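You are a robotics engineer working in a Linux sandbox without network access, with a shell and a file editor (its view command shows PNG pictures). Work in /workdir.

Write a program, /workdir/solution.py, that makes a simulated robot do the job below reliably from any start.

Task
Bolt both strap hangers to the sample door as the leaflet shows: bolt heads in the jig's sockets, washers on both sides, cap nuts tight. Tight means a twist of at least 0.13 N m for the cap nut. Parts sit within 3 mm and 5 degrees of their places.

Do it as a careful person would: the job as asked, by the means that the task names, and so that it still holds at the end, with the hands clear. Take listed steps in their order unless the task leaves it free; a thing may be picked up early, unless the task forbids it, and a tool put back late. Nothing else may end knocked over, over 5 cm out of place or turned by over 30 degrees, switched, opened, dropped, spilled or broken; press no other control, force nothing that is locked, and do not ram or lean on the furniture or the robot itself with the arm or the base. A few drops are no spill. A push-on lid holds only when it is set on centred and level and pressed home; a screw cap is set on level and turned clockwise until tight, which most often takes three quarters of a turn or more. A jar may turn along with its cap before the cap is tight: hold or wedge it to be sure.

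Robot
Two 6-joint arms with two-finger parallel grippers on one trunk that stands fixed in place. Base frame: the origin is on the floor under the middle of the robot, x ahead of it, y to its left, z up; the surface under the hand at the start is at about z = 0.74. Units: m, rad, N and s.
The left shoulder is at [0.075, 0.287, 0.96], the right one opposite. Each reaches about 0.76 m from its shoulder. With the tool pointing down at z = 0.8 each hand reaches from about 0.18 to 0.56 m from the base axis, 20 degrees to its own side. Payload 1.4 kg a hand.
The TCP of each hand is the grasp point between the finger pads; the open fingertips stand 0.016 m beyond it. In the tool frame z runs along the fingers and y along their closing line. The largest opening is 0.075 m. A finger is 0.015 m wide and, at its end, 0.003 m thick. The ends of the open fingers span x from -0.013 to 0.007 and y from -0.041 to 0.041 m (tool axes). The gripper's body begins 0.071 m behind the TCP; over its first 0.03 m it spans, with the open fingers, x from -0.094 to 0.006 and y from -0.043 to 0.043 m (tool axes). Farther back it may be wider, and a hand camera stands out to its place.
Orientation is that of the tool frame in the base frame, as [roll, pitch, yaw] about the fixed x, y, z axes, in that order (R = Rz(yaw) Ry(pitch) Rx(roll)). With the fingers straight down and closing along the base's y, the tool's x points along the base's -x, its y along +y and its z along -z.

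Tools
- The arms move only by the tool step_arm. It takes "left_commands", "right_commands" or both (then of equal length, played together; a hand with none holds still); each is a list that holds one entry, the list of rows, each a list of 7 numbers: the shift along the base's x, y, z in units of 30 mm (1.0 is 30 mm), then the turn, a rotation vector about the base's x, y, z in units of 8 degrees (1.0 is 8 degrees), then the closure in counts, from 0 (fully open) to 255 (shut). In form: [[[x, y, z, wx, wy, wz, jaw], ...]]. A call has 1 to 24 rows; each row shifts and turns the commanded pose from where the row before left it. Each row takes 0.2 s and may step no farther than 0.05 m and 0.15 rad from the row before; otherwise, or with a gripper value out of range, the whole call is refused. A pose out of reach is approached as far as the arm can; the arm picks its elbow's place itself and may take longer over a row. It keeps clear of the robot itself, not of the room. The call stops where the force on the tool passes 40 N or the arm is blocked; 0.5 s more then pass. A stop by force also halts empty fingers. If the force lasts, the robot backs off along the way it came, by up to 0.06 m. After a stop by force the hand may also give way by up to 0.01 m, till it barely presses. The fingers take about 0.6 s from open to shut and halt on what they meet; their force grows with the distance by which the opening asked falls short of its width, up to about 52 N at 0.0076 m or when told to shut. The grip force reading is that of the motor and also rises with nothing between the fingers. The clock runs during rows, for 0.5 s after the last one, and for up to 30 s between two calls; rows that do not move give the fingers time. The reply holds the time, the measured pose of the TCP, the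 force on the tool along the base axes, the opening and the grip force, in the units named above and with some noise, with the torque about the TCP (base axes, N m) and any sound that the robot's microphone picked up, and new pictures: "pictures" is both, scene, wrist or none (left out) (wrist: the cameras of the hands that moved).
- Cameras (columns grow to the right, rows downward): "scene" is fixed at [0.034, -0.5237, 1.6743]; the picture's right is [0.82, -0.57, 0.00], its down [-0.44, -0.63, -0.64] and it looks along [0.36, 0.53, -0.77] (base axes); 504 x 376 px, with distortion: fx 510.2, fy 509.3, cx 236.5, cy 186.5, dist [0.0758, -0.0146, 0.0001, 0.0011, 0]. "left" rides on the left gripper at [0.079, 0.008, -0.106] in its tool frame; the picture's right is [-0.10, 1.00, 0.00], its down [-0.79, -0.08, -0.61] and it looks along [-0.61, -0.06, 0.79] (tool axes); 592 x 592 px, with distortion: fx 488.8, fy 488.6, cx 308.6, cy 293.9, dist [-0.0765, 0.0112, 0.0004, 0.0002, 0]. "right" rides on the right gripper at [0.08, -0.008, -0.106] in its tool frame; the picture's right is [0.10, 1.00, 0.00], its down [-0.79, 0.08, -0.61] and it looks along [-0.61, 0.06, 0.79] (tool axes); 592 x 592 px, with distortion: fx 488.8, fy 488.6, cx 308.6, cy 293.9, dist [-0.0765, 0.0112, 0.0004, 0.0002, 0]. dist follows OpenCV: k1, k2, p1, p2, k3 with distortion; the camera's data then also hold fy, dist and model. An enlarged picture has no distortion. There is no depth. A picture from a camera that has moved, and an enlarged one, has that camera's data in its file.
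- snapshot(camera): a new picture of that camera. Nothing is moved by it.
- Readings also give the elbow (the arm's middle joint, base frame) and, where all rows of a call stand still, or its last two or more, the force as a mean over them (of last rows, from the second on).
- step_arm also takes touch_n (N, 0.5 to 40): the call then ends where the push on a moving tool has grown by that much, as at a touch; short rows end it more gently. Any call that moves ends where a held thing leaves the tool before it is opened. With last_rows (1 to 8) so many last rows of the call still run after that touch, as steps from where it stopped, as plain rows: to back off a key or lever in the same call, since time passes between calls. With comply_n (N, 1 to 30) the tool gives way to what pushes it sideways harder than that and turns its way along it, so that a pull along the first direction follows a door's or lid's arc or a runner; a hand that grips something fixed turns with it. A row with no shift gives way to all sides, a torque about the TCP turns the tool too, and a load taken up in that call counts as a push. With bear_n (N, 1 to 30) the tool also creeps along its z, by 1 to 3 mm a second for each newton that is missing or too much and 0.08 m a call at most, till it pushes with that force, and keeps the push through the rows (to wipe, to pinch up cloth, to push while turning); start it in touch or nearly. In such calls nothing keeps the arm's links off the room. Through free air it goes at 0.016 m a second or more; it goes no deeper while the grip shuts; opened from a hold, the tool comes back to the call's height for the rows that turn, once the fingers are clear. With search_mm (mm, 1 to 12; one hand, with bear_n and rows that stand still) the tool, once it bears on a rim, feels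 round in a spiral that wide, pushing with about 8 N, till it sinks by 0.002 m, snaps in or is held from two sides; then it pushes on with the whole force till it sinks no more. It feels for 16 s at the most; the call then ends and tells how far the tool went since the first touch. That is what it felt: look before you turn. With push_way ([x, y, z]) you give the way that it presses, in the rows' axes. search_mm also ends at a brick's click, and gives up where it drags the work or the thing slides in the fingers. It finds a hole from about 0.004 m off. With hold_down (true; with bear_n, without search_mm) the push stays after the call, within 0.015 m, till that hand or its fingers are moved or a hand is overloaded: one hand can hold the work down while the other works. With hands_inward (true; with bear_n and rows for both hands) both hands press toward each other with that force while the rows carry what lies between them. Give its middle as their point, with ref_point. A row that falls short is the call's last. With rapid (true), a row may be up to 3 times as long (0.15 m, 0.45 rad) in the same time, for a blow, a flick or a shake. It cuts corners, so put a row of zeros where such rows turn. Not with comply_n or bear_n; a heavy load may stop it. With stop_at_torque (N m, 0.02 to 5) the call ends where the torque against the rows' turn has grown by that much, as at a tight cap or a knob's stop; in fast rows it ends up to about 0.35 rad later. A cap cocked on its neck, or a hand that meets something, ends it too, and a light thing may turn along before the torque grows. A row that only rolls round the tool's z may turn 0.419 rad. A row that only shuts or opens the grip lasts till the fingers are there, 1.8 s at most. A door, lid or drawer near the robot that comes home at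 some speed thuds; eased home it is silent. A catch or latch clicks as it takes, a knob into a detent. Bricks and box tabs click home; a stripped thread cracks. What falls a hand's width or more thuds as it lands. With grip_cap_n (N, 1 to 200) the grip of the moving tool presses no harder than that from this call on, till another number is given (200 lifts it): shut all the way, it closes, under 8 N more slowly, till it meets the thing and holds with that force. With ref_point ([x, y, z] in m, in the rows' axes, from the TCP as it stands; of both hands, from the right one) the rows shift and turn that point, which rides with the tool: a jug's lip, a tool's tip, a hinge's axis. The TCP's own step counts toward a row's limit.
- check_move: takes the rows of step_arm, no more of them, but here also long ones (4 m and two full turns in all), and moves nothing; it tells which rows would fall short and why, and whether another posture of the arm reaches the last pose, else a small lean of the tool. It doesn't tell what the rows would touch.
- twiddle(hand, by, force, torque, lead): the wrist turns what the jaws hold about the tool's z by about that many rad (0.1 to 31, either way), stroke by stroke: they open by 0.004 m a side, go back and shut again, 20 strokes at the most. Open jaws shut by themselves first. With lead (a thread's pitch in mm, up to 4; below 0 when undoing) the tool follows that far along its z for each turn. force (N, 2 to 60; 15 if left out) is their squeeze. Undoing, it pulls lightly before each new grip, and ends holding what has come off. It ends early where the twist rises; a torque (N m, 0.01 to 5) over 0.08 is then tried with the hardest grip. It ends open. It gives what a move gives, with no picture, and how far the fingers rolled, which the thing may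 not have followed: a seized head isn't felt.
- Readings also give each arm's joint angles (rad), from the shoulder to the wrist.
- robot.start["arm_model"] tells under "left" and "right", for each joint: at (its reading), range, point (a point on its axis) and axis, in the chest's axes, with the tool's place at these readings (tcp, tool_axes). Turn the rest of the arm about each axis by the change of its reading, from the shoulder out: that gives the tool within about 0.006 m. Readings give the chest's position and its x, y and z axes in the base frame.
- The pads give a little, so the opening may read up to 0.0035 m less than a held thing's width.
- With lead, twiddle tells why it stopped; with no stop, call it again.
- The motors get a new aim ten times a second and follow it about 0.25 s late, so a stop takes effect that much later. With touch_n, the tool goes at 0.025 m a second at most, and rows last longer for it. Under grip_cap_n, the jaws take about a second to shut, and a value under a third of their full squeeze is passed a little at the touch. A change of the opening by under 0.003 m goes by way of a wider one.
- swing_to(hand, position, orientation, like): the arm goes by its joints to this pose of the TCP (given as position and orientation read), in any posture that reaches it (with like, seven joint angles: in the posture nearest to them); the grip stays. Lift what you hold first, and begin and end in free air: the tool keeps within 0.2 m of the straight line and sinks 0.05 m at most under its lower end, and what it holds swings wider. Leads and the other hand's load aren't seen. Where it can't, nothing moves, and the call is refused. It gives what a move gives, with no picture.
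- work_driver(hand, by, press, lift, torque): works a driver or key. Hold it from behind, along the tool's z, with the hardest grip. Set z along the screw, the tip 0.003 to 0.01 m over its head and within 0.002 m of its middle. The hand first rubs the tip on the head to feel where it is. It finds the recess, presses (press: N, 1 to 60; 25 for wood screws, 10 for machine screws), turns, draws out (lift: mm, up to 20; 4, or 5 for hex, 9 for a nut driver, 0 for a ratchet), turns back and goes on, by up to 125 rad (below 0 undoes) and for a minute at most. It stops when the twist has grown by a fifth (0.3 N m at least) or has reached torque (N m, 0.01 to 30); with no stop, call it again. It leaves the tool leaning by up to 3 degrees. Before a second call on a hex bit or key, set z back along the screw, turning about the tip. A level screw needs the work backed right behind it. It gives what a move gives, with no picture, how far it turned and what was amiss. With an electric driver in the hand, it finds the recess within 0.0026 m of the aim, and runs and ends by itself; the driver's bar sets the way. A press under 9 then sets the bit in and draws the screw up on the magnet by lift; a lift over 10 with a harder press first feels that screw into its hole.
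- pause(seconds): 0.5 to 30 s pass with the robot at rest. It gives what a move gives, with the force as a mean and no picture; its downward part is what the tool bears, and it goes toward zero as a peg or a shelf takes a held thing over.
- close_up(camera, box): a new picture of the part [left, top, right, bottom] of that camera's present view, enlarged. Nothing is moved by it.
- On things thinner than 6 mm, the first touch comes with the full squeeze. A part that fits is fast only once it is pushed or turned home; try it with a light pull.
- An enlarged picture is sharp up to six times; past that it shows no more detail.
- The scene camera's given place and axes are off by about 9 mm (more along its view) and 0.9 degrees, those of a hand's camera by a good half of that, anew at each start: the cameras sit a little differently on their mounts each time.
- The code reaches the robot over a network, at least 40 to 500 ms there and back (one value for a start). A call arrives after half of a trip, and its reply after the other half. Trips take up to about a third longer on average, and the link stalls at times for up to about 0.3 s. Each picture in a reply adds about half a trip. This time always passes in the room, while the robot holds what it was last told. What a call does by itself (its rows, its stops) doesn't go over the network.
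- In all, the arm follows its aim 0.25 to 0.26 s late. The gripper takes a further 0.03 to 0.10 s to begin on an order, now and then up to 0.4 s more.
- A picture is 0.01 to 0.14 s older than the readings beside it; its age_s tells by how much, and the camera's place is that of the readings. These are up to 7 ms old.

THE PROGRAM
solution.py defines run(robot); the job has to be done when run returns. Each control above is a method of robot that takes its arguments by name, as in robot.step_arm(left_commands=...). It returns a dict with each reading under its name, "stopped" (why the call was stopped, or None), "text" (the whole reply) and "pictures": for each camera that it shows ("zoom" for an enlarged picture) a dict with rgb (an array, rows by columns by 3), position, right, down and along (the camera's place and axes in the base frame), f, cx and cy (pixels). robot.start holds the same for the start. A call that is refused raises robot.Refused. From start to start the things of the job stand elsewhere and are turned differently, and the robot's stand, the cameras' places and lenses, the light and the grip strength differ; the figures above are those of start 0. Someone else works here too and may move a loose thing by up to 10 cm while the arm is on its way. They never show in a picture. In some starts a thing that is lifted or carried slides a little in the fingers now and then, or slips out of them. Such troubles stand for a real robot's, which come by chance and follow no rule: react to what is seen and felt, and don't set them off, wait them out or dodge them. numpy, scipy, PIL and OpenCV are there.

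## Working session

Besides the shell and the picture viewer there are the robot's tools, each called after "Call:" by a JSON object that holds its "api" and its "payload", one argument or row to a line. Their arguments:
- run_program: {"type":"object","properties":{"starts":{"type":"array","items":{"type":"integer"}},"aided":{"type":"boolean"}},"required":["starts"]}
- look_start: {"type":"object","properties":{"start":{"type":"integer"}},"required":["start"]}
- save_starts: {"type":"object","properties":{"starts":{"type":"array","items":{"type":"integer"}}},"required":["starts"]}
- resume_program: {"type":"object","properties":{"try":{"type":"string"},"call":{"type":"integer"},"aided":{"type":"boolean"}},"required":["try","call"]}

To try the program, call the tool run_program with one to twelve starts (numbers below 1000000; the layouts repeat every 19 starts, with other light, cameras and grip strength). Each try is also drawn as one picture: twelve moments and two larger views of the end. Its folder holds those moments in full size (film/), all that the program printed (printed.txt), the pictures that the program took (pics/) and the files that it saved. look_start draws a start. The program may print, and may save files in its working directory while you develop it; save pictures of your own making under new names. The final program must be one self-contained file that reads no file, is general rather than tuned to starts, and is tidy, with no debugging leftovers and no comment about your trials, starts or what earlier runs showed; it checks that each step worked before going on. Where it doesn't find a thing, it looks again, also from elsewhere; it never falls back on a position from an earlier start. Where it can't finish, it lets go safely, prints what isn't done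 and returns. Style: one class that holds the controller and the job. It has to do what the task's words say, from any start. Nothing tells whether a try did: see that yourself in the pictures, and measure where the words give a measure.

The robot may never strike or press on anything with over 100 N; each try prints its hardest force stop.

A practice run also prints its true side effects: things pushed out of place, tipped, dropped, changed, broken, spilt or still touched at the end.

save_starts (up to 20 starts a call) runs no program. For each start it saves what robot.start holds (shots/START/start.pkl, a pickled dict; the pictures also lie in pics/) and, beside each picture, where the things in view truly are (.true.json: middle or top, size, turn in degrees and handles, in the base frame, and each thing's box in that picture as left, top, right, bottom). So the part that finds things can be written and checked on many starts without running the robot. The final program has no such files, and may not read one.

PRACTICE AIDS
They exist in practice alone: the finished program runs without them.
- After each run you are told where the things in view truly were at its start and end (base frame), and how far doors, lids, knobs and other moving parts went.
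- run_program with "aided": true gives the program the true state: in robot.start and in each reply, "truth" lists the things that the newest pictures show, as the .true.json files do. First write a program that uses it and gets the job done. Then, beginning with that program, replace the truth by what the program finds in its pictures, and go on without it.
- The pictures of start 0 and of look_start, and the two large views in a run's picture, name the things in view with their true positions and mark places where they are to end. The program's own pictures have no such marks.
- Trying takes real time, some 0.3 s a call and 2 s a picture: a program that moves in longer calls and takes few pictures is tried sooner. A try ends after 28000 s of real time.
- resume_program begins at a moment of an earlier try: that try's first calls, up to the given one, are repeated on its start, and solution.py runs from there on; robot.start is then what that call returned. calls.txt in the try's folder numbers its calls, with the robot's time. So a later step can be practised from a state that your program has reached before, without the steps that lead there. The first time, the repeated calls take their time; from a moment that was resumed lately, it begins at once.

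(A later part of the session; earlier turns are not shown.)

View /workdir/tmp/a.png

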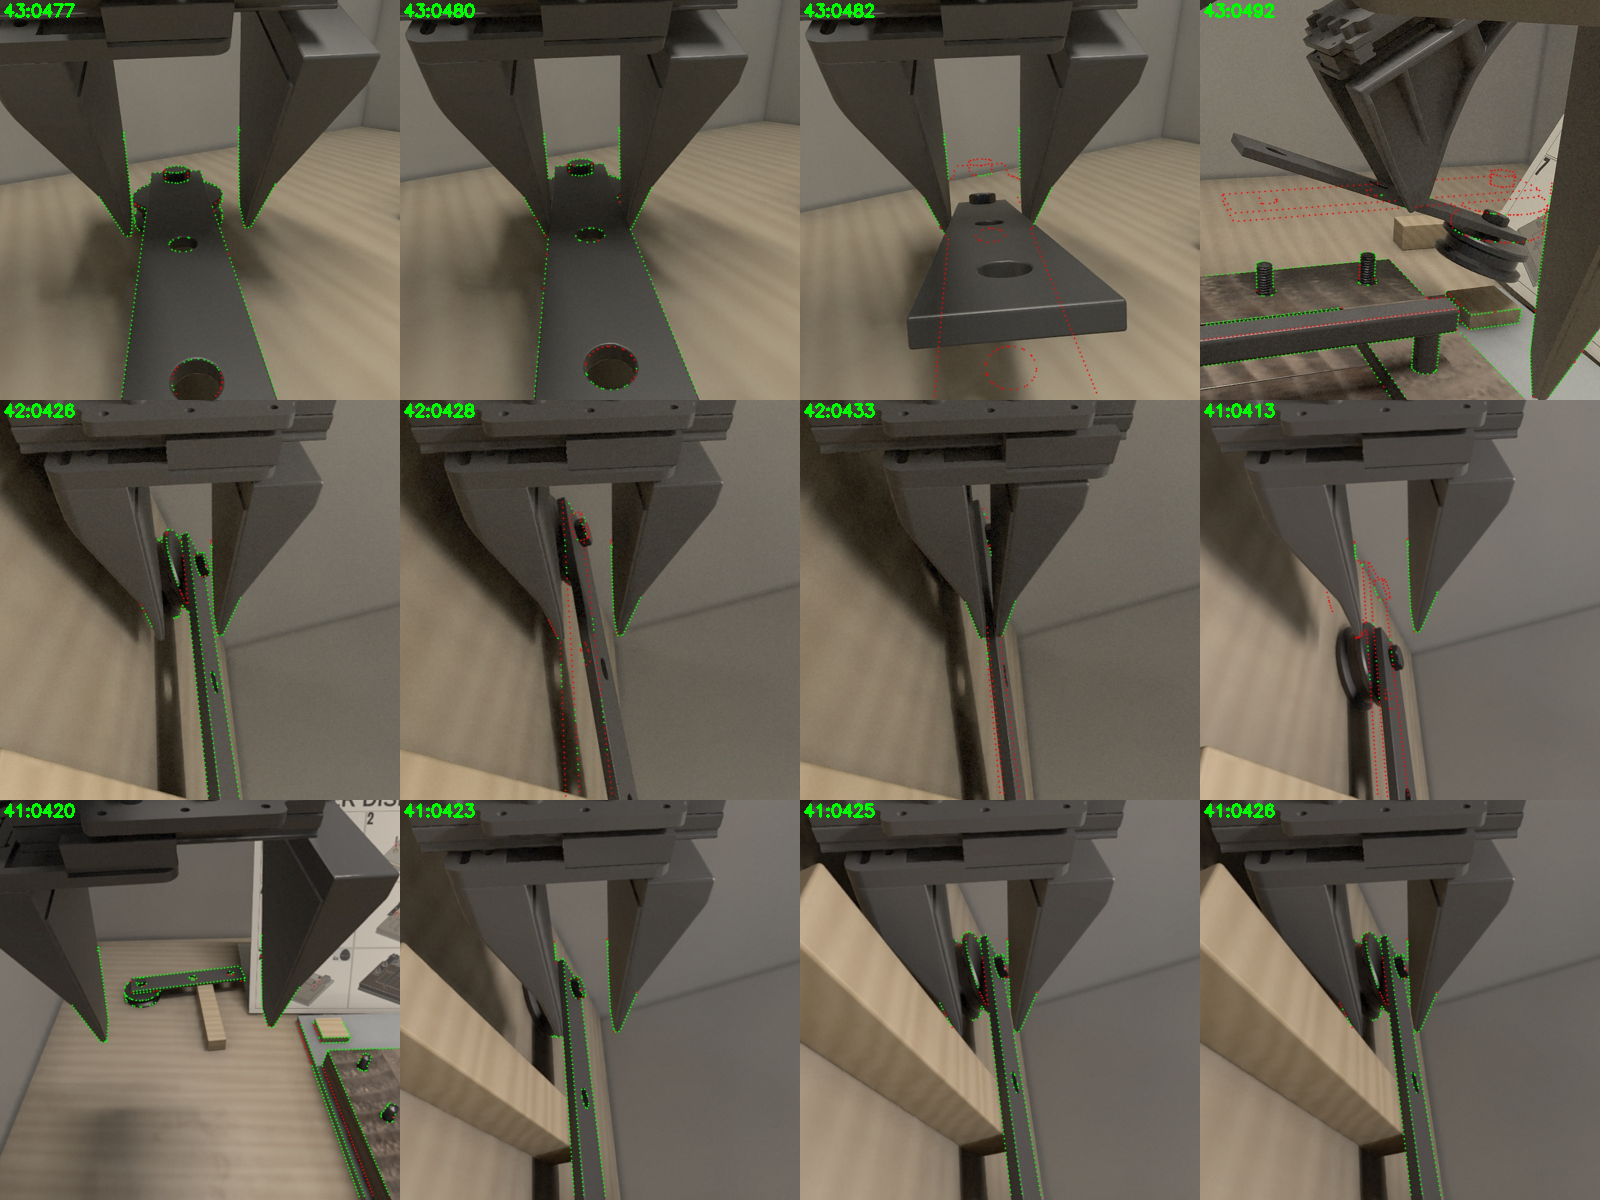

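```bash
cd /workdir && wc -l src/*.py && cat build.sh && cat src/c_control.py
```

```text
  395 src/a_geo.py
  209 src/b_model.py
  433 src/c_control.py
  517 src/d_job.py
  158 src/dev.py
   20 src/scenario.py
 1732 total
#!/bin/bash
# build.sh [final]
cd /workdir
python - "$1" <<'P'
import sys,re
parts=[open('src/'+n).read().strip('\n') for n in ('a_geo.py','b_model.py','c_control.py','d_job.py')]
s=parts[0]+'\n\n\n'+parts[1]+'\n\n\n'+parts[2]+'\n\n'+parts[3]+'\n'
if sys.argv[1]=='final':
    s=''.join(l for l in s.splitlines(True) if '# DEV' not in l)
else:
    s+='\n\n'+open('src/dev.py').read()
    open('dev/job.py','w').write(s)
open('solution.py','w').write(s)
compile(s,'solution.py','exec'); print(len(s.splitlines()),'lines')
P
class HangerJob:
    """The estimate of the scene, the control of both arms, and the job itself."""

    def __init__(self, robot):
        self.robot = robot
        self.covariance = np.zeros((0, 0))
        self.things, self.watcher = [], None
        self.left, self.right = self.new_arm("left", 1), self.new_arm("right", -1)
        self.overview = self.new_camera("scene", None, spread(7, 12, 0.7, 0.7))
        self.table = self.new_thing("table")
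        self.assume(self.table, flat(z=TABLE_Z), np.zeros(6))
        self.jig, self.board, self.door = map(self.new_thing, ("jig", "board", "door"))
        self.hangers = [self.new_thing("hanger") for _ in range(2)]
        for kind, place in ON_BOARD:
            self.new_thing(kind).on_board = flat(*np.array(place) * MM)

    # ------------------------------------------------------------ the estimate

    def new_errors(self, spreads):
        first = len(self.covariance)
        self.covariance = np.pad(self.covariance, (0, len(spreads)))
        self.covariance[first:, first:] = np.diag(spreads ** 2)
        return slice(first, first + len(spreads))

    def new_thing(self, kind, solids=()):
        thing = Record(slot=self.new_errors(np.zeros(6)), kind=kind, solids=SHAPES.get(kind, solids),
                       pose=None, holder=None, on_board=None, place=None)
        self.things.append(thing)
        return thing

    def new_camera(self, name, arm, spreads):
        camera = self.new_thing(name)
        camera.lens = read_picture(self.robot.start["pictures"][name])
        camera.mount = camera.lens.read
        if arm:
            model = self.robot.start["arm_model"][name]
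            axes = Rotation.from_matrix(np.transpose(model["tool_axes"])).as_matrix()
            camera.mount = inverse(raised(pose(model["tcp"], axes), arm.base[2, 3])) @ camera.lens.read
        self.attach(camera, arm, camera.mount, spreads)
        return camera

    def new_arm(self, name, side):
        arm = Record(name=name, side=side, base=flat(0.06, 0.3 * side, 0.96), held=None, load=NO_LOAD,
                     slot=self.new_errors(ERROR_SPREADS), errors=np.zeros(len(ERROR_SPREADS)),
                     slack=np.zeros(6), stiction=np.zeros((2, 6)), opening=WIDE_OPEN, gap=WIDE_OPEN)
        arm.errors[SAG] = USUAL_SAG
        arm.rest = grip_pose((0.27, 0.36 * side, 0.95), 0, 0)
        arm.joints = self.joints_in(self.robot.start, arm)
        arm.aim = chain(arm.base, arm.joints)[0]
        arm.camera = self.new_camera(name, arm, spread(4.5, 5.5, 0.45, 0.45))
        arm.fingers = [self.new_thing("finger", finger(way)) for way in (-1, 1)]
        self.attach(self.new_thing("hand", HAND), arm, np.eye(4), np.zeros(6))
        self.set_fingers(arm)
        return arm

    def attach(self, thing, holder, T, spreads):
        """Gives a thing a pose on its holder, with an error of its own."""
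        thing.pose, thing.holder = T, holder
        self.covariance[thing.slot] = self.covariance[:, thing.slot] = 0
        self.doubt(thing, spreads)

    def doubt(self, thing, spreads, about=np.eye(4)):
        """Adds to the error of a thing's pose, about a frame on the thing."""
        self.covariance[thing.slot, thing.slot] += twist_map(about) * spreads ** 2 @ twist_map(about).T

    def assume(self, thing, T, spreads, like=None, holder=None):
        """Takes a thing to be at T, as wrongly as another thing and by the spreads on top of that."""
        tool, tool_effect = self.locate_tool(holder)
        rows = twist_map(inverse(T)) @ ((self.locate(like)[1] if like else 0) - tool_effect)
        shared = rows @ self.covariance
        self.covariance[thing.slot], self.covariance[:, thing.slot] = shared, shared.T
        self.covariance[thing.slot, thing.slot] = shared @ rows.T + np.diag(spreads ** 2)
        thing.pose, thing.holder = inverse(tool) @ T, holder

    def set_fingers(self, arm):
        for thing, way in zip(arm.fingers, (-1, 1)):
            self.attach(thing, arm, flat(y=way * arm.gap / 2), spread(0.25, 0.25, 0.25, 0.25))

    def true_chain(self, arm, joints):
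        """Where the tool and the joints truly are, by the estimate, when the joints read so."""
        errors = arm.errors
        sag = errors[SAG] * gravity_torques(arm.base, joints, arm.load)
        tool, frames = chain(arm.base @ pose(*errors[BASE].reshape(2, 3)),
                             joints + arm.slack + errors[OFFSET] + errors[PLAY] + sag)
        return tool @ pose(*(errors[WRIST] + errors[DRIFT]).reshape(2, 3)), frames

    def locate_tool(self, arm):
        """The tool's pose and its motion for each error; the base frame's where there is no arm."""
        effect = np.zeros((6, len(self.covariance)))
        if arm is None:
            return np.eye(4), effect
        tool, frames = self.true_chain(arm, arm.joints)
        turns = jacobian(frames, np.zeros(3))
        effect[:, arm.slot] = np.c_[turns, turns, turns * gravity_torques(arm.base, arm.joints, arm.load),
                                    twist_map(arm.base), twist_map(tool), twist_map(tool)]
        return tool, effect

    def locate(self, thing):
        tool, effect = self.locate_tool(thing.holder)
        effect[:, thing.slot] = twist_map(tool @ thing.pose)
        return tool @ thing.pose, effect

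    def tool(self, arm):
        return self.true_chain(arm, arm.joints)[0]

    def where(self, thing):
        return self.tool(thing.holder) @ thing.pose if thing.holder else thing.pose

    def correct(self, change):
        for arm in (self.left, self.right):
            arm.errors = arm.errors + change[arm.slot]
        for thing in self.things:
            if thing.pose is not None:
                thing.pose = thing.pose @ pose(*change[thing.slot].reshape(2, 3))

    def belief(self):
        return (self.covariance.copy(), self.left.errors, self.right.errors,
                [(thing.pose, thing.holder) for thing in self.things])

    def restore(self, belief):
        self.covariance, self.left.errors, self.right.errors = belief[0].copy(), belief[1], belief[2]
        for thing, state in zip(self.things, belief[3]):
            thing.pose, thing.holder = state

    def age(self, arm, steps):
        """Follows the joints' backlash through a motion, and forgets the errors that don't last."""
        for step in steps:
            arm.slack = np.clip(arm.slack - step, -BACKLASH, BACKLASH)
        travel = np.abs(steps).sum(0)
        kept = np.ones(len(ERROR_SPREADS))
        kept[PLAY] = np.exp(-(travel + 0.05 * travel.sum()) / (10 * MRAD))
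        kept[DRIFT] = np.exp(-norm(travel) / 0.6)
        arm.errors = arm.errors * kept
        self.covariance[arm.slot] *= kept[:, None]
        self.covariance[:, arm.slot] *= kept
        self.covariance[arm.slot, arm.slot] += np.diag((1 - kept ** 2) * ERROR_SPREADS ** 2)

    # ------------------------------------------------------------ seeing

    def photograph(self, camera, point=None, width=None):
        """A picture, enlarged so that it shows that width around a point if one is given."""
        lens, zoom = camera.lens, 1
        if width:
            seen = apply(inverse(self.where(camera)), point)
            zoom = min(6, lens.size.min() * seen[2] / (width * lens.focal[0]))
        if zoom > 1.2:
            half = lens.size / zoom / 2
            middle = np.clip(project(lens, seen), half, lens.size - half)
            corners = [float(v) for v in np.r_[middle - half, middle + half]]
            data = self.robot.close_up(camera=camera.kind, box=corners)["pictures"]["zoom"]
        else:
            data = self.robot.snapshot(camera=camera.kind)["pictures"][camera.kind]
        picture = read_picture(data)
        picture.camera, arm = camera, camera.holder
        if arm:
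            arm.joints = refined(arm.base, arm.joints, picture.read @ inverse(camera.mount), 0.15 * MRAD)
        return picture

    def scene(self, camera, group=()):
        """All known things as the camera has them, those of the group first."""
        view = inverse(self.where(camera))
        others = [t for t in self.things if t.solids and t.pose is not None and t not in group]
        return bodies(view, [(thing, self.where(thing)) for thing in [*group, *others]], len(group))

    def match(self, picture, group, slack=25, needed=0.4):
        """Corrects the estimate by a group's edges if the needed share shows; gives the surplus, or 0."""
        before, camera = self.belief(), picture.camera
        marks = outline(picture, self.scene(camera, group))
        group = [thing for index, thing in enumerate(group) if (marks.owner == index).sum() >= 8]
        total = np.zeros(len(self.covariance))
        for reach in (0, 8, 4):
            marks = outline(picture, self.scene(camera, group))
            if len(marks.owner) < 8:
                surplus = 0.0
                break
            view, view_effect = self.locate(camera)
            effect = np.concatenate([twist_map(inverse(view)) @ (self.locate(t)[1] - view_effect) for t in group])
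            gain = self.covariance @ effect.T
            covariance = effect @ gain
            blocks = {i: slice(6 * i, 6 * i + 6) for i in np.unique(marks.owner)}
            for index, block in blocks.items():
                covariance[block, block] += match_limits(picture, marks.points[marks.owner == index])
            if reach:
                edges, widths = edge_candidates(picture, marks, reach), np.geomspace(reach / 2, reach / 6, 6)
            else:
                block = blocks[np.bincount(marks.owner).argmax()]
                motion = rough_match(picture, marks, covariance[block, block], slack)
                offsets = (marks.across * (marks.motion @ motion)).sum(1)[:, None]
                edges, widths = (offsets, np.ones_like(offsets)), (100, 20, 5, 2)
            pull, information, weights = fine_match(marks, *edges, covariance, effect @ total, widths)
            self.correct(gain @ pull - total)
            total, surplus = gain @ pull, (weights - needed).sum()
            picture.marks, picture.weights = marks, weights  # DEV
        if surplus <= 0:
            self.restore(before)
            return 0.0
        self.covariance -= gain @ np.linalg.solve(np.eye(len(pull)) + information @ covariance, information @ gain.T)
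        self.covariance = (self.covariance + self.covariance.T) / 2
        return surplus

    def standing(self):
        return [thing for thing in self.things if thing.solids and thing.pose is not None and not thing.holder]

    def take_bearings(self, picture, without=()):
        """Matches the hand's own fingers and all that stands still."""
        if picture.camera.holder:
            self.match(picture, picture.camera.holder.fingers)
        self.match(picture, [thing for thing in self.standing() if thing not in without], slack=40, needed=0.3)

    def look(self, camera, *group, at=None, width=None):
        """Takes a picture and tells whether the group shows near where it should be."""
        picture = self.photograph(camera, at, width)
        self.take_bearings(picture, group)
        return bool(group) and self.match(picture, group) > 0

    def best_guess(self, picture, group, guesses, slack=8, needed=0.52):
        """Keeps the best matching of several guesses at the group's poses, favouring the earlier ones."""
        before = best = self.belief()
        most = 0.0
        for guess in guesses:
            self.restore(before)
            guess()
            surplus = self.match(picture, group, slack, needed)
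            if surplus > 1.15 * most:
                best, most = self.belief(), surplus
        self.restore(best)
        return most

    def heights(self, points):
        """How high the things that stand still reach, over or under each point."""
        eye = pose((0.5, 0, 100), TOOL_DOWN)
        rays = apply(inverse(eye), points.reshape(-1, 3))
        depth = cast(bodies(inverse(eye), [(t, t.pose) for t in self.standing()]), rays / rays[:, 2:])[0]
        return eye[2, 3] - depth.reshape(points.shape[:-1])

    def likely_poses(self, picture, thing, centre, radius, lies, count=6):
        """The poses, each one of the lies shifted to near the centre, at which the picture looks most like the thing."""
        size = max(norm(piece.corners[:, :2]).max() for piece in thing.solids)
        cell, height = np.clip(size / 45, 1 * MM, 3 * MM), FACE_HEIGHTS[thing.kind] * MM
        view = inverse(self.where(picture.camera))

        def pixels_around(middle, half):
            steps = np.arange(-int(half / cell), int(half / cell) + 1) * cell
            points = middle + np.stack(np.broadcast_arrays(steps[:, None], steps, 0.0), -1)
            return points, project(picture, apply(view, points + height * UP))

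        def drawn(scene, pixels):
            _, colour, owner = cast(scene, rays_through(picture, pixels.reshape(-1, 2)))
            return colour.reshape(*pixels.shape[:2], 3), owner.reshape(pixels.shape[:2])

        points, pixels = pixels_around(centre, radius + size)
        valid = in_frame(picture, pixels) & (drawn([b for b in self.scene(picture.camera) if b.of_robot], pixels)[1] < 0)
        allowed = (norm(points - centre) < radius) & (np.abs(self.heights(points) - centre[2]) < 6 * MM)
        if not (valid & allowed).any():
            return []
        middle = points[valid & allowed].mean(0)
        for other in self.things:
            if other.kind == thing.kind and other is not thing and other.pose is not None:
                allowed &= norm(points[..., :2] - self.where(other)[:2, 3]) > np.clip(size / 3, 15 * MM, None)
        image = relief(sample(cv2.GaussianBlur(picture.rgb, (0, 0), 1), pixels), valid, 0.3 * size / cell + 4)
        pixels, found = pixels_around(middle, 1.15 * size + 25 * MM)[1], []
        for lie in lies:
            T = shifted(lie, middle)
            placed = [(self.table, flat(z=centre[2])), (thing, T)] + [(t, T @ at) for t, at in self.riders(thing)]
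            colour = drawn(bodies(view, placed), pixels)[0]
            pattern = relief(colour, np.ones(colour.shape[:2], bool), 0.3 * size / cell + 4)
            score = likeness(image, valid, cv2.GaussianBlur(pattern, (0, 0), 1)) * allowed
            peaks = (score == cv2.dilate(score, np.ones((11, 11)))) & (score > 0.25)
            found += [(value, shifted(lie, point)) for value, point in zip(score[peaks], points[peaks])]
        poses = []
        for _, T in sorted(found, key=lambda item: -item[0]):
            if len(poses) < count and all(norm(T[:3, 3] - other[:3, 3]) > 6 * cell for other in poses):
                poses.append(T)
        return poses

    def riders(self, thing):
        """The parts that are still on the board, and their places on it."""
        return [(part, part.on_board) for part in self.things if thing is self.board and part.on_board is not None]

    def find(self, picture, thing, centre, radius, yaws, askew=0.0):
        """Searches a picture for a thing within a radius of the centre; one that may lie askew may lie on others."""
        def lay(T):
            self.assume(thing, T, spread(0, 0, 0.08 + askew, 0.08 + askew))
            self.doubt(thing, spread(40, 0.15 + min(3 * askew, 4), 0, 10), inverse(T) @ flat(*T[:3, 3]))
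            for part, at in self.riders(thing):
                self.assume(part, T @ at, spread(0.5, 0.1, 0.2, 0.1), like=thing)

        supports = self.standing() if askew else [self.table]
        poses = [T for support in supports for height in SHELVES.get(support.kind, ())
                 for rest in RESTS.get(thing.kind, [np.eye(4)])
                 for T in self.likely_poses(picture, thing, np.r_[centre[:2], support.pose[2, 3] + height * MM],
                                            radius, [flat(yaw=yaw) @ rest for yaw in yaws])]
        return self.best_guess(picture, [thing] + [part for part, _ in self.riders(thing)],
                               [partial(lay, T) for T in poses])

    # ------------------------------------------------------------ moving

    @staticmethod
    def joints_in(reply, arm):
        angles = np.array(reply[arm.name + "_joint angles"])[[0, 1, 3, 4, 5, 6]] - (0, 0, 0, 0, np.pi / 2, 0)
        joints = angles * np.array([-arm.side, 1, 1, 1, -arm.side, -arm.side])
        read = pose(reply[arm.name + "_position"],
                    Rotation.from_euler("xyz", reply[arm.name + "_orientation"]).as_matrix())
        return refined(arm.base, joints, read, 0.4 * MRAD)

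    def friction(self, arm, joints):
        """The aim at which the joints rest with no push either way, and the lead that moves them."""
        tool, frames = self.true_chain(arm, joints)
        own = gravity_torques(arm.base, joints, NO_LOAD)
        carried = -jacobian(frames, apply(tool, arm.load[1]))[2] * arm.load[0]
        return joints - DROOP_PER_LOAD * own - carried / STIFFNESS, LEAD + LEAD_PER_LOAD * np.abs(own + carried)

    def play(self, arm, aims, openings=None, steps=None, **options):
        """Sends the joints' aims, one a row, and takes in the readings."""
        openings, before = [arm.opening] * len(aims) if openings is None else openings, arm.joints
        for first in range(0, len(aims), 24):
            poses = [arm.aim] + [chain(arm.base, joints)[0] for joints in aims[first:first + 24]]
            rows = [[*map(float, difference(aim, last) / np.repeat([30 * MM, 8 * DEG], 3)),
                     float(np.clip(255 * (1 - opening / WIDE_OPEN), 0, 255))]
                    for last, aim, opening in zip(poses, poses[1:], openings[first:])]
            reply = self.robot.step_arm(**{arm.name + "_commands": [rows]}, rapid=True, **options)
            arm.aim, arm.aimed, arm.opening = poses[-1], aims[first + len(rows) - 1], openings[first + len(rows) - 1]
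            arm.joints = self.joints_in(reply, arm)
            stop = reply["stopped"] or (np.abs(arm.aimed - arm.joints).max() > 0.2 and "it fell short")
            if stop:
                arm.aim, arm.aimed = chain(arm.base, arm.joints)[0], arm.joints
                break
        self.reply = reply  # DEV
        self.age(arm, [arm.joints - before] if steps is None or stop else steps)
        if abs(reply[arm.name + "_finger_gap"] - arm.gap) > 0.25 * MM:
            arm.gap = reply[arm.name + "_finger_gap"]
            self.set_fingers(arm)
        if stop and not reply["stopped"]:
            self.swing(arm, arm.aim)
        if stop and "stop_at_torque" not in options:
            raise RuntimeError(f"the {arm.name} arm was stopped: {stop}")
        return reply

    def swing(self, arm, goal):
        """Goes to a pose as read; from then on the arm's aim is known exactly."""
        angles = Rotation.from_matrix(goal[:3, :3]).as_euler("xyz")
        reply = self.robot.swing_to(hand=arm.name, position=goal[:3, 3].tolist(), orientation=angles.tolist())
        joints = self.joints_in(reply, arm)
        self.age(arm, [joints - arm.joints])
        arm.joints, arm.aimed, arm.aim = joints, joints, goal
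        return reply

    def solve(self, arm, goal, joints):
        for _ in range(25):
            moved = np.clip(joints + joint_step(*self.true_chain(arm, joints), goal), LOWEST, HIGHEST)
            if np.abs(moved - joints).max() < 0.1 * MRAD:
                break
            joints = moved
        return moved

    def follow(self, arm, poses, opening=None, **options):
        """Takes the tool through poses, a row each, with every joint's aim leading it by its friction."""
        path = [arm.joints]
        for goal in poses:
            joints = self.solve(arm, goal, path[-1])
            path += list(np.linspace(path[-1], joints, int(np.abs(joints - path[-1]).max() / 0.2) + 2)[1:])
        steps, aims = np.diff(path, axis=0), []
        if opening is not None:
            arm.opening, aims = opening, [arm.aimed]
        for joints, step in zip(path[1:], steps):
            rest, lead = self.friction(arm, joints)
            aims.append(rest + lead * np.clip(step / (0.2 * MRAD), -1, 1))
        self.last_path = path  # DEV
        return self.play(arm, aims + [aims[-1], aims[-1], rest], steps=steps, **options)

    def move(self, arm, *goals, pace=1.0, **options):
        """Straight lines to each goal in turn, starting and ending softly."""
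        poses = [self.tool(arm)]
        for goal in goals:
            start, way = poses[-1], difference(goal, poses[-1])
            rows = int(max(norm(way[:3]) / 0.035, norm(way[3:]) / 0.1) / pace) + 2
            poses += [advanced(start, way * share) for share in eased(rows)]
        return self.follow(arm, poses[1:], **options)

    def pulse(self, arm, turns):
        """Turns joints by a little: by a short push past their friction, or else by a held one."""
        rest, lead = self.friction(arm, arm.joints)
        before, ways, sizes = arm.joints, np.sign(turns), np.abs(turns)
        learnt = (ways > 0).astype(int), np.arange(6)
        lead = lead + arm.stiction[learnt]
        short = sizes < 9 * MRAD
        pushes = [] if short.all() else [np.where(short, 0, lead + push) for push in ramp(sizes)[:-1]]
        pushes.append(lead + np.where(short, PULSE_START + sizes / PULSE_GAIN, sizes))
        self.play(arm, [rest + ways * push for push in pushes] + [rest + np.where(short, 0, turns)])
        lacking = np.clip(sizes - ways * (arm.joints - before), -4 * MRAD, 4 * MRAD)
        arm.stiction[learnt] += np.where(short, 0.2 / PULSE_GAIN, 0.5) * lacking
        arm.stiction = np.clip(arm.stiction, -8 * MRAD, 14 * MRAD)

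    def sinking(self, arm, point):
        """How a point on the tool moves for each metre that the shoulder alone lowers it."""
        way = jacobian(self.true_chain(arm, arm.joints)[1], point)[:, 1]
        return way / -way[2]

    def trim(self, arm, on_tool, goal, tolerance, tries=10):
        """Pulses a pose on the tool to the line along which the shoulder would lower it to the goal."""
        for count in range(tries + 1):
            tool, frames = self.true_chain(arm, arm.joints)
            T = tool @ on_tool
            measure = np.eye(6)
            measure[:2, 2] = self.sinking(arm, T[:3, 3])[:2]
            measure /= tolerance[:, None]
            miss = measure @ difference(goal, T)
            if max(norm(miss[:2]), np.abs(miss).max()) < 1 or count == tries:
                return count
            self.pulse(arm, cheapest_turns(measure @ jacobian(frames, T[:3, 3]), miss))

    def lower(self, arm, depth):
        """Lowers the tool by the shoulder alone, so that it presses only lightly on what it meets.

        Where the tool stays short, the push is tried a little harder.
        """
        tool, frames = self.true_chain(arm, arm.joints)
        lever, way = -jacobian(frames, tool[:3, 3])[2, 1], np.sign(depth) * np.eye(6)[1]
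        rest, lead = self.friction(arm, arm.joints)
        start, whole, done = arm.joints, abs(depth) / lever, 0.0
        for extra in np.array([0, 5, 10]) * MRAD:
            self.play(arm, [rest + way * (done + lead + extra + push) for push in ramp(whole - done)]
                      + [rest + way * whole])
            done = way @ (arm.joints - start)
            if (whole - done) * lever < 1.8 * MM:
                break

    def set_jaws(self, arm, opening, rows=3, **options):
        """Moves the fingers, while the arm's aim comes round to what its load asks for."""
        aims = np.linspace(arm.aimed, self.friction(arm, arm.joints)[0], rows + 1)
        openings = np.linspace(arm.opening, opening, rows + 1)
        self.play(arm, [*aims[1:], aims[-1]], [*openings[1:], opening], **options)
```

```bash
cd /workdir && cat src/a_geo.py
```

```text
"""Bolts two strap hangers to the sample door in the order of the leaflet.

The arms are soft and their readings are off, so the program keeps one running estimate of the
arms' errors and of where each thing is, and corrects it by matching the things' edges in every
picture. Parts are lined up by short pulses of the wrist and lowered by the shoulder alone.
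"""
from functools import partial
from types import SimpleNamespace as Record

import cv2
import numpy as np
from scipy.spatial import ConvexHull
from scipy.spatial.transform import Rotation

MM = 0.001
MRAD = 0.001
DEG = np.pi / 180
UP = np.array([0.0, 0.0, 1.0])


# ---------------------------------------------------------------- poses

def turn(vector):
    """Rotation matrix of a rotation vector."""
    return cv2.Rodrigues(np.array(vector, float))[0]


def turn_vector(matrix):
    return Rotation.from_matrix(matrix[:3, :3]).as_rotvec()


def pose(place=(0, 0, 0), rotation=(0, 0, 0)):
    """4x4 pose from a place and a rotation vector or matrix."""
    out = np.eye(4)
    out[:3, :3] = rotation if np.ndim(rotation) == 2 else turn(rotation)
    out[:3, 3] = place
    return out


def flat(x=0.0, y=0.0, z=0.0, yaw=0.0):
    """A level pose."""
    return pose((x, y, z), (0, 0, yaw))


def inverse(T):
    return pose(-T[:3, :3].T @ T[:3, 3], T[:3, :3].T)


def apply(T, points):
    return np.asarray(points, float) @ T[:3, :3].T + T[:3, 3]


def shifted(T, by):
    return pose(T[:3, 3] + by, T[:3, :3])


def raised(T, by):
    return shifted(T, by * UP)


def difference(goal, T):
    """The shift and the turn, in the outer frame's axes, that bring T to the goal."""
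    return np.r_[goal[:3, 3] - T[:3, 3], turn_vector(goal[:3, :3] @ T[:3, :3].T)]


def advanced(T, by):
    return pose(T[:3, 3] + by[:3], turn(by[3:]) @ T[:3, :3])


def yaw_of(T):
    return np.arctan2(T[1, 0] - T[0, 1], T[0, 0] + T[1, 1])


def tilt_of(T):
    return np.arccos(np.clip(T[2, 2], -1, 1))


def wrap(angle, period=2 * np.pi):
    return (angle + period / 2) % period - period / 2


def norm(vectors):
    return np.linalg.norm(vectors, axis=-1)


def twist_map(T):
    """Takes a small motion (shift, turn) in the frame T to the frame that T is given in."""
    x, y, z = T[:3, 3]
    out = np.zeros((6, 6))
    out[:3, :3] = out[3:, 3:] = T[:3, :3]
    out[:3, 3:] = np.array([[0, -z, y], [z, 0, -x], [-y, x, 0]]) @ T[:3, :3]
    return out


def eased(rows):
    """Shares of a way, one for each row, that start and end softly."""
    return (1 - np.cos(np.linspace(0, np.pi, rows + 1)[1:])) / 2


def spread(across, up, tilt, yaw):
    """Six sizes for a pose, from millimetres and degrees."""
    return np.array([across * MM, across * MM, up * MM, tilt * DEG, tilt * DEG, yaw * DEG])


# ---------------------------------------------------------------- shapes

def solid(corners, colour=None, holes=(), outlined=True):
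    """A convex piece of a thing, given by its corners in millimetres, less its convex holes."""
    corners = np.asarray(corners, float) * MM
    hull = ConvexHull(corners)
    edges = []
    for i, others in enumerate(hull.neighbors):
        for k, j in enumerate(others):
            first, second = hull.equations[i, :3], hull.equations[j, :3]
            if j > i and first @ second < 0.9999:
                a, b = corners[np.delete(hull.simplices[i], k)]
                cuts = np.linspace(a, b, int(norm(b - a) / (8 * MM)) * outlined + 2)
                edges += [(p, q, first, second) for p, q in zip(cuts, cuts[1:])]
    edges = np.array(edges)
    middle = (corners.min(0) + corners.max(0)) / 2
    return Record(corners=corners, colour=colour, holes=holes, outlined=outlined, middle=middle,
                  radius=norm(corners - middle).max(), edges=edges,
                  planes=np.unique(hull.equations.round(7), axis=0),
                  sharp=(edges[:, 2] * edges[:, 3]).sum(1) < 0.75)


def box(xs, ys, zs, *args, **options):
    return solid([(x, y, z) for x in xs for y in ys for z in zs], *args, **options)


def lathe(profile, *args, at=(0, 0), sides=28, **options):
    """An upright round piece from (radius, height) pairs."""
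    angles = np.arange(sides) * 2 * np.pi / sides
    grow = 1 + (np.pi / sides) ** 2 / 3
    return solid([(at[0] + grow * r * np.cos(a), at[1] + grow * r * np.sin(a), z)
                  for r, z in profile for a in angles], *args, **options)


def hexagon(profile, *args, at=(0, 0), faces=(), **options):
    """An upright six-sided piece from (width across flats, height) pairs; two flats face along y."""
    corners = [(w / 3 ** 0.5, a, z) for w, z in profile for a in range(0, 360, 60)]
    corners += [(r, a, z) for r, z in faces for a in range(0, 360, 15)]
    return solid([(at[0] + r * np.cos(a * DEG), at[1] + r * np.sin(a * DEG), z) for r, a, z in corners],
                 *args, **options)


def visible_edges(piece, eye):
    """The two ends of each edge that shows from the eye unless something hides it."""
    facing = np.einsum("eij,ej->ei", piece.edges[:, 2:], eye - piece.edges[:, 0]) > 0
    shown = (facing[:, 0] != facing[:, 1]) | (facing[:, 0] & piece.sharp)
    return np.concatenate([piece.edges[shown, :2]] + [h.edges[h.sharp, :2] for h in piece.holes])


def span(piece, eye, rays, grown=0.0):
    """Where each ray enters and leaves a convex piece, and through which planes."""
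    slope = rays @ piece.planes[:, :3].T + 1e-12
    reach = (grown - piece.planes[:, :3] @ eye - piece.planes[:, 3]) / slope
    enter, leave = np.where(slope < 0, reach, -np.inf), np.where(slope > 0, reach, np.inf)
    return enter.max(1), leave.min(1), enter.argmax(1), leave.argmin(1)


def hit(piece, eye, rays):
    """Depth and surface normal where each ray meets a piece."""
    depth, leave, plane, _ = span(piece, eye, rays)
    normal = piece.planes[plane, :3]
    for hole in piece.holes:
        begin, end, _, wall = span(hole, eye, rays, 1e-5)
        inside = (begin <= depth) & (depth < end)
        depth = np.where(inside, end, depth)
        normal[inside] = -hole.planes[wall[inside], :3]
    return np.where((depth < leave) & (depth > 0), depth, np.inf), normal


def cast(scene, rays):
    """Depth, expected colour and body along each ray; a body has solids and a pose in the camera."""
    depth, owner = np.full(len(rays), np.inf), np.full(len(rays), -1)
    colour = np.full((len(rays), 3), 100.0)
    units = rays / norm(rays)[:, None]
    for index, body in enumerate(scene):
        eye = inverse(body.pose)[:3, 3]
        for piece in body.solids:
            middle = apply(body.pose, piece.middle)
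            miss = middle @ middle - np.maximum(units @ middle, 0) ** 2
            near = np.flatnonzero(miss < piece.radius ** 2)
            if len(near):
                reach, normal = hit(piece, eye, rays[near] @ body.pose[:3, :3])
                front = reach < depth[near]
                near, light = near[front], 0.42 + 0.58 * np.maximum(normal[front] @ body.up, 0)
                depth[near], owner[near] = reach[front], index
                colour[near] = np.maximum(np.outer(light, piece.colour), 22)
    return depth, colour, owner


# ---------------------------------------------------------------- pictures

def read_picture(data):
    """A picture without distortion, with its pinhole model and the camera's pose as read."""
    focal = np.array([data["f"], data.get("fy", data["f"])], float)
    centre = np.array([data["cx"], data["cy"]], float) - 0.5
    rgb = np.ascontiguousarray(data["rgb"]).astype(np.float32)
    if data.get("dist") is not None:
        K = np.diag([*focal, 1.0])
        K[:2, 2] = centre
        maps = cv2.initUndistortRectifyMap(K, np.asarray(data["dist"], float), None, K,
                                           rgb.shape[1::-1], cv2.CV_32FC1)
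        rgb = np.maximum(cv2.remap(rgb, *maps, cv2.INTER_CUBIC, borderMode=cv2.BORDER_REPLICATE), 0)
    u, _, v = np.linalg.svd(np.array([data["right"], data["down"], data["along"]], float).T)
    return Record(rgb=rgb, focal=focal, centre=centre, size=np.array(rgb.shape[1::-1]),
                  read=pose(data["position"], u @ v))


def project(picture, points):
    points = np.asarray(points, float)
    return points[..., :2] / np.maximum(points[..., 2:], 1e-3) * picture.focal + picture.centre


def rays_through(picture, pixels):
    return np.c_[(pixels - picture.centre) / picture.focal, np.ones(len(pixels))]


def in_frame(picture, pixels, margin=4):
    return ((pixels > margin) & (pixels < picture.size - 1 - margin)).all(-1)


def sample(image, pixels):
    """The image's values at a 2D array of pixel positions."""
    return cv2.remap(image, np.asarray(pixels, np.float32), None, cv2.INTER_LINEAR,
                     borderMode=cv2.BORDER_REPLICATE)


def contrast(first, second):
    return 2 * (second - first) / (first + second + 12)


def warmth(colour):
    return np.log((colour[..., 0] + 12) / (colour[..., 2] + 12))


def subset(record, chosen):
    return Record(**{name: value[chosen] for name, value in vars(record).items()})


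def edge_points(picture, piece, T, spacing=5.0, most=200):
    """Evenly spaced points on a piece's edges, in the camera's frame, and the edges' directions."""
    ends = apply(T, visible_edges(piece, inverse(T)[:3, 3]))
    pixels = project(picture, ends)
    shown = (ends[..., 2] > 0.03).all(1) & in_frame(picture, pixels).any(1)
    ends, run = ends[shown], pixels[shown, 1] - pixels[shown, 0]
    length = norm(run) + 1e-9
    total = np.cumsum(length)
    step = max(spacing, length.sum() / most)
    marks = np.arange(step / 2, length.sum() - 1e-6, step)
    edge = np.searchsorted(total, marks)
    rest = ((total[edge] - marks) / length[edge])[:, None]
    return ends[edge, 0] * rest + ends[edge, 1] * (1 - rest), run[edge] / length[edge, None]


def outline(picture, scene):
    """Points on the edges that a picture should show, with the step in colour across each."""
    points, along, owner = [np.zeros((0, 3))], [np.zeros((0, 2))], [np.zeros(0, int)]
    for index, body in enumerate(scene):
        for piece in body.solids:
            if body.outlined and piece.outlined:
                found, way = edge_points(picture, piece, body.pose)
                points.append(found)
                along.append(way)
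                owner.append(np.full(len(found), index))
    points, along, owner = map(np.concatenate, (points, along, owner))
    pixels, across = project(picture, points), along[:, ::-1] * (-1, 1)
    scale = picture.focal[0] * MM / points[:, 2]
    aside = across * np.maximum(1.8, 0.3 * scale)[:, None]
    depth, colour, met = cast(scene, rays_through(picture, np.r_[pixels, pixels - aside, pixels + aside]))
    depth, colour, met = depth.reshape(3, -1), colour.reshape(3, -1, 3), met.reshape(3, -1)
    step = contrast(colour[1], colour[2])
    by_robot = np.array([body.of_robot for body in scene] + [False])[met[1:]].any(0)
    murky = by_robot & (colour[1:].max((0, 2)) < 65)
    x, y = (points[:, :2] / points[:, 2:]).T
    near, zero = 1 / points[:, 2], np.zeros(len(points))
    motion = np.stack([np.stack([near, zero, -x * near, -x * y, 1 + x * x, -y], 1) * picture.focal[0],
                       np.stack([zero, near, -y * near, -1 - y * y, x * y, x], 1) * picture.focal[1]], 1)
    marks = Record(points=points, pixels=pixels, along=along, across=across, owner=owner, step=step,
                   warming=np.trunc(np.clip((warmth(colour[2]) - warmth(colour[1])) / 0.2, -1, 1)),
                   scale=scale, motion=motion)
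    return subset(marks, (depth[0] > points[:, 2] - 0.4 * MM) & (norm(step) > 0.45) & ~murky
                  & in_frame(picture, pixels))


def edge_candidates(picture, marks, reach, count=4):
    """Offsets and strengths of the best matching edges on each mark's normal.

    Black parts may shine as brightly as the wood beside them, so the step in warmth counts too.
    """
    offsets = np.arange(-reach - 3, reach + 4)
    line = marks.pixels[:, None] + marks.across[:, None] * offsets[:, None]
    profile = sum(sample(picture.rgb, line + marks.along[:, None] * k) for k in range(-2, 3)) / 5
    before = (profile[:, :-4] + 2 * profile[:, 1:-3]) / 3
    after = (2 * profile[:, 3:-1] + profile[:, 4:]) / 3
    by_step = np.einsum("nkc,nc->nk", contrast(before, after), marks.step / (0.6 * norm(marks.step)[:, None] ** 2))
    warming = (warmth(after[:, 2:]) - warmth(before[:, :-2])) * marks.warming[:, None]
    strength = np.maximum(by_step[:, 1:-1], 0) + np.clip(6 * (warming - 0.05), 0, 0.55)
    slope = norm(after - before)
    left, middle, right = slope[:, :-2], slope[:, 1:-1], slope[:, 2:]
    strength = np.where((middle >= left) & (middle > right) & (strength > 0.2), strength, 0)
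    place = offsets[3:-3] + 0.5 * (right - left) / np.maximum(2 * middle - left - right, 1e-3)
    best = np.argsort(-strength, axis=1)[:, :count]
    return np.take_along_axis(place, best, 1), np.minimum(np.take_along_axis(strength, best, 1), 1)


def rough_match(picture, marks, covariance, slack):
    """The likely motion, of about slack pixels at most, that lays the marks best on edges."""
    random = np.random.default_rng(0)
    marks = subset(marks, random.permutation(len(marks.pixels))[:140])
    effect = np.einsum("nai,naj->ij", marks.motion, marks.motion) / len(marks.pixels)
    covariance = np.linalg.solve(np.eye(6) + covariance @ effect / slack ** 2, covariance)
    modes = np.sqrt(np.abs(np.linalg.eigvals(covariance @ effect)))
    if modes.max() < 2.5:
        return np.zeros(6)
    expected = marks.step / norm(marks.step)[:, None] ** 2 + np.outer(marks.warming, (1.2, 0, -1.2))
    weights = [(marks.across[:, k, None] * expected).astype(np.float32) for k in (0, 1)]
    levels = [np.log(picture.rgb + 6)]
    while len(levels) < 3 and modes.max() > 2 ** (len(levels) + 1):
        levels.append(cv2.pyrDown(levels[-1]))

    def draw(matrix, count):
        return random.multivariate_normal(np.zeros(6), (matrix + matrix.T) / 2, count,
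                                          method="eigh", check_valid="ignore")

    tries = draw(1.5 * covariance, int(min(4000, 60 * np.prod(1 + modes / 2 ** len(levels)))))
    for level in reversed(range(len(levels))):
        smooth = cv2.GaussianBlur(levels[level], (0, 0), 2)
        slopes = [cv2.Sobel(smooth, -1, 1 - k, k, scale=5 / 8) for k in (0, 1)]
        local = np.linalg.solve(np.eye(6) + covariance @ effect / (1.2 * 2 ** level) ** 2, covariance) / 2
        for _ in range(3):
            moves = (tries @ marks.motion.reshape(-1, 6).T).reshape(len(tries), -1, 2)
            pixels = ((marks.pixels + moves) / 2 ** level).astype(np.float32)
            answer = sum(np.einsum("knc,nc->kn", sample(s, pixels), w) for s, w in zip(slopes, weights))
            best = tries[np.argsort(-np.clip(answer, -0.1, 0.5).mean(1))[:16]]
            tries = np.r_[best, best[random.integers(0, 16, 250)] + draw(local, 250)]
    return best[0]


def fine_match(marks, offsets, strengths, covariance, present, widths):
    """Fits the bodies' motions to the candidate edges, ever less willing to heed distant ones.

    Gives the pull on the motions, the information about them and each mark's weight.
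    """
    rows = np.arange(len(offsets))
    effect = np.zeros((len(rows), len(present) // 6, 6))
    effect[rows, marks.owner] = np.einsum("na,nai->ni", marks.across, marks.motion)
    effect = effect.reshape(len(rows), -1)
    offsets, motion = offsets + (effect @ present)[:, None], present
    for width in widths:
        width = np.hypot(width, 0.08 * marks.scale)
        fits = strengths ** 2 * np.exp(-0.5 * ((offsets - (effect @ motion)[:, None]) / width[:, None]) ** 2)
        weights = fits.max(1) / (fits.max(1) + 0.1)
        weighted = effect.T * weights / width ** 2
        information = weighted @ effect
        pull = np.linalg.solve(np.eye(len(present)) + information @ covariance,
                               weighted @ offsets[rows, fits.argmax(1)])
        motion = covariance @ pull
    return pull, information, weights


def match_limits(picture, points):
    """Covariance of the error that blur, light and an inexact model leave in a body's match."""
    middle = points.mean(0)
    distance, size = norm(middle), np.sqrt(points.var(0).sum()) + MM
    blur = 0.25 * distance / picture.focal[0] + 0.03 * MM
    facing = twist_map(pose(middle, np.cross(UP, middle) / distance))
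    vague = blur / size * (0.5 + 20 * MM / size)
    spreads = np.r_[[2 * blur + 0.002 * size] * 2, distance * (vague + 0.001), [2 * vague + 0.001] * 3]
    return facing * spreads ** 2 @ facing.T


def relief(rgb, valid, width):
    """Brightness and warmth of colour, each less its local mean."""
    logs = np.log(rgb + 6)
    mask = valid.astype(np.float32)[..., None]
    features = np.dstack([logs.mean(2), 1.5 * (logs[..., 0] - logs[..., 2])]).astype(np.float32) * mask
    weight = cv2.GaussianBlur(mask, (0, 0), width)[..., None] + 1e-6
    return (features - cv2.GaussianBlur(features, (0, 0), width) / weight) * mask


def likeness(image, valid, pattern):
    """How well the pattern fits when it is centred on each pixel of the image."""
    def slide(values, kernel):
        return cv2.filter2D(values.astype(np.float32), -1, kernel, borderType=cv2.BORDER_CONSTANT)

    energy = (pattern ** 2).sum(2)
    area = cv2.dilate((energy > 0.01).astype(np.float32), np.ones((5, 5)))
    product = sum(slide(image[..., k], pattern[..., k]) for k in (0, 1))
    shown = np.maximum(slide(valid, energy), 0.6 * energy.sum())
    return product / np.sqrt(shown * (np.abs(slide((image ** 2).sum(2), area)) + 0.1 * energy.sum()))
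```

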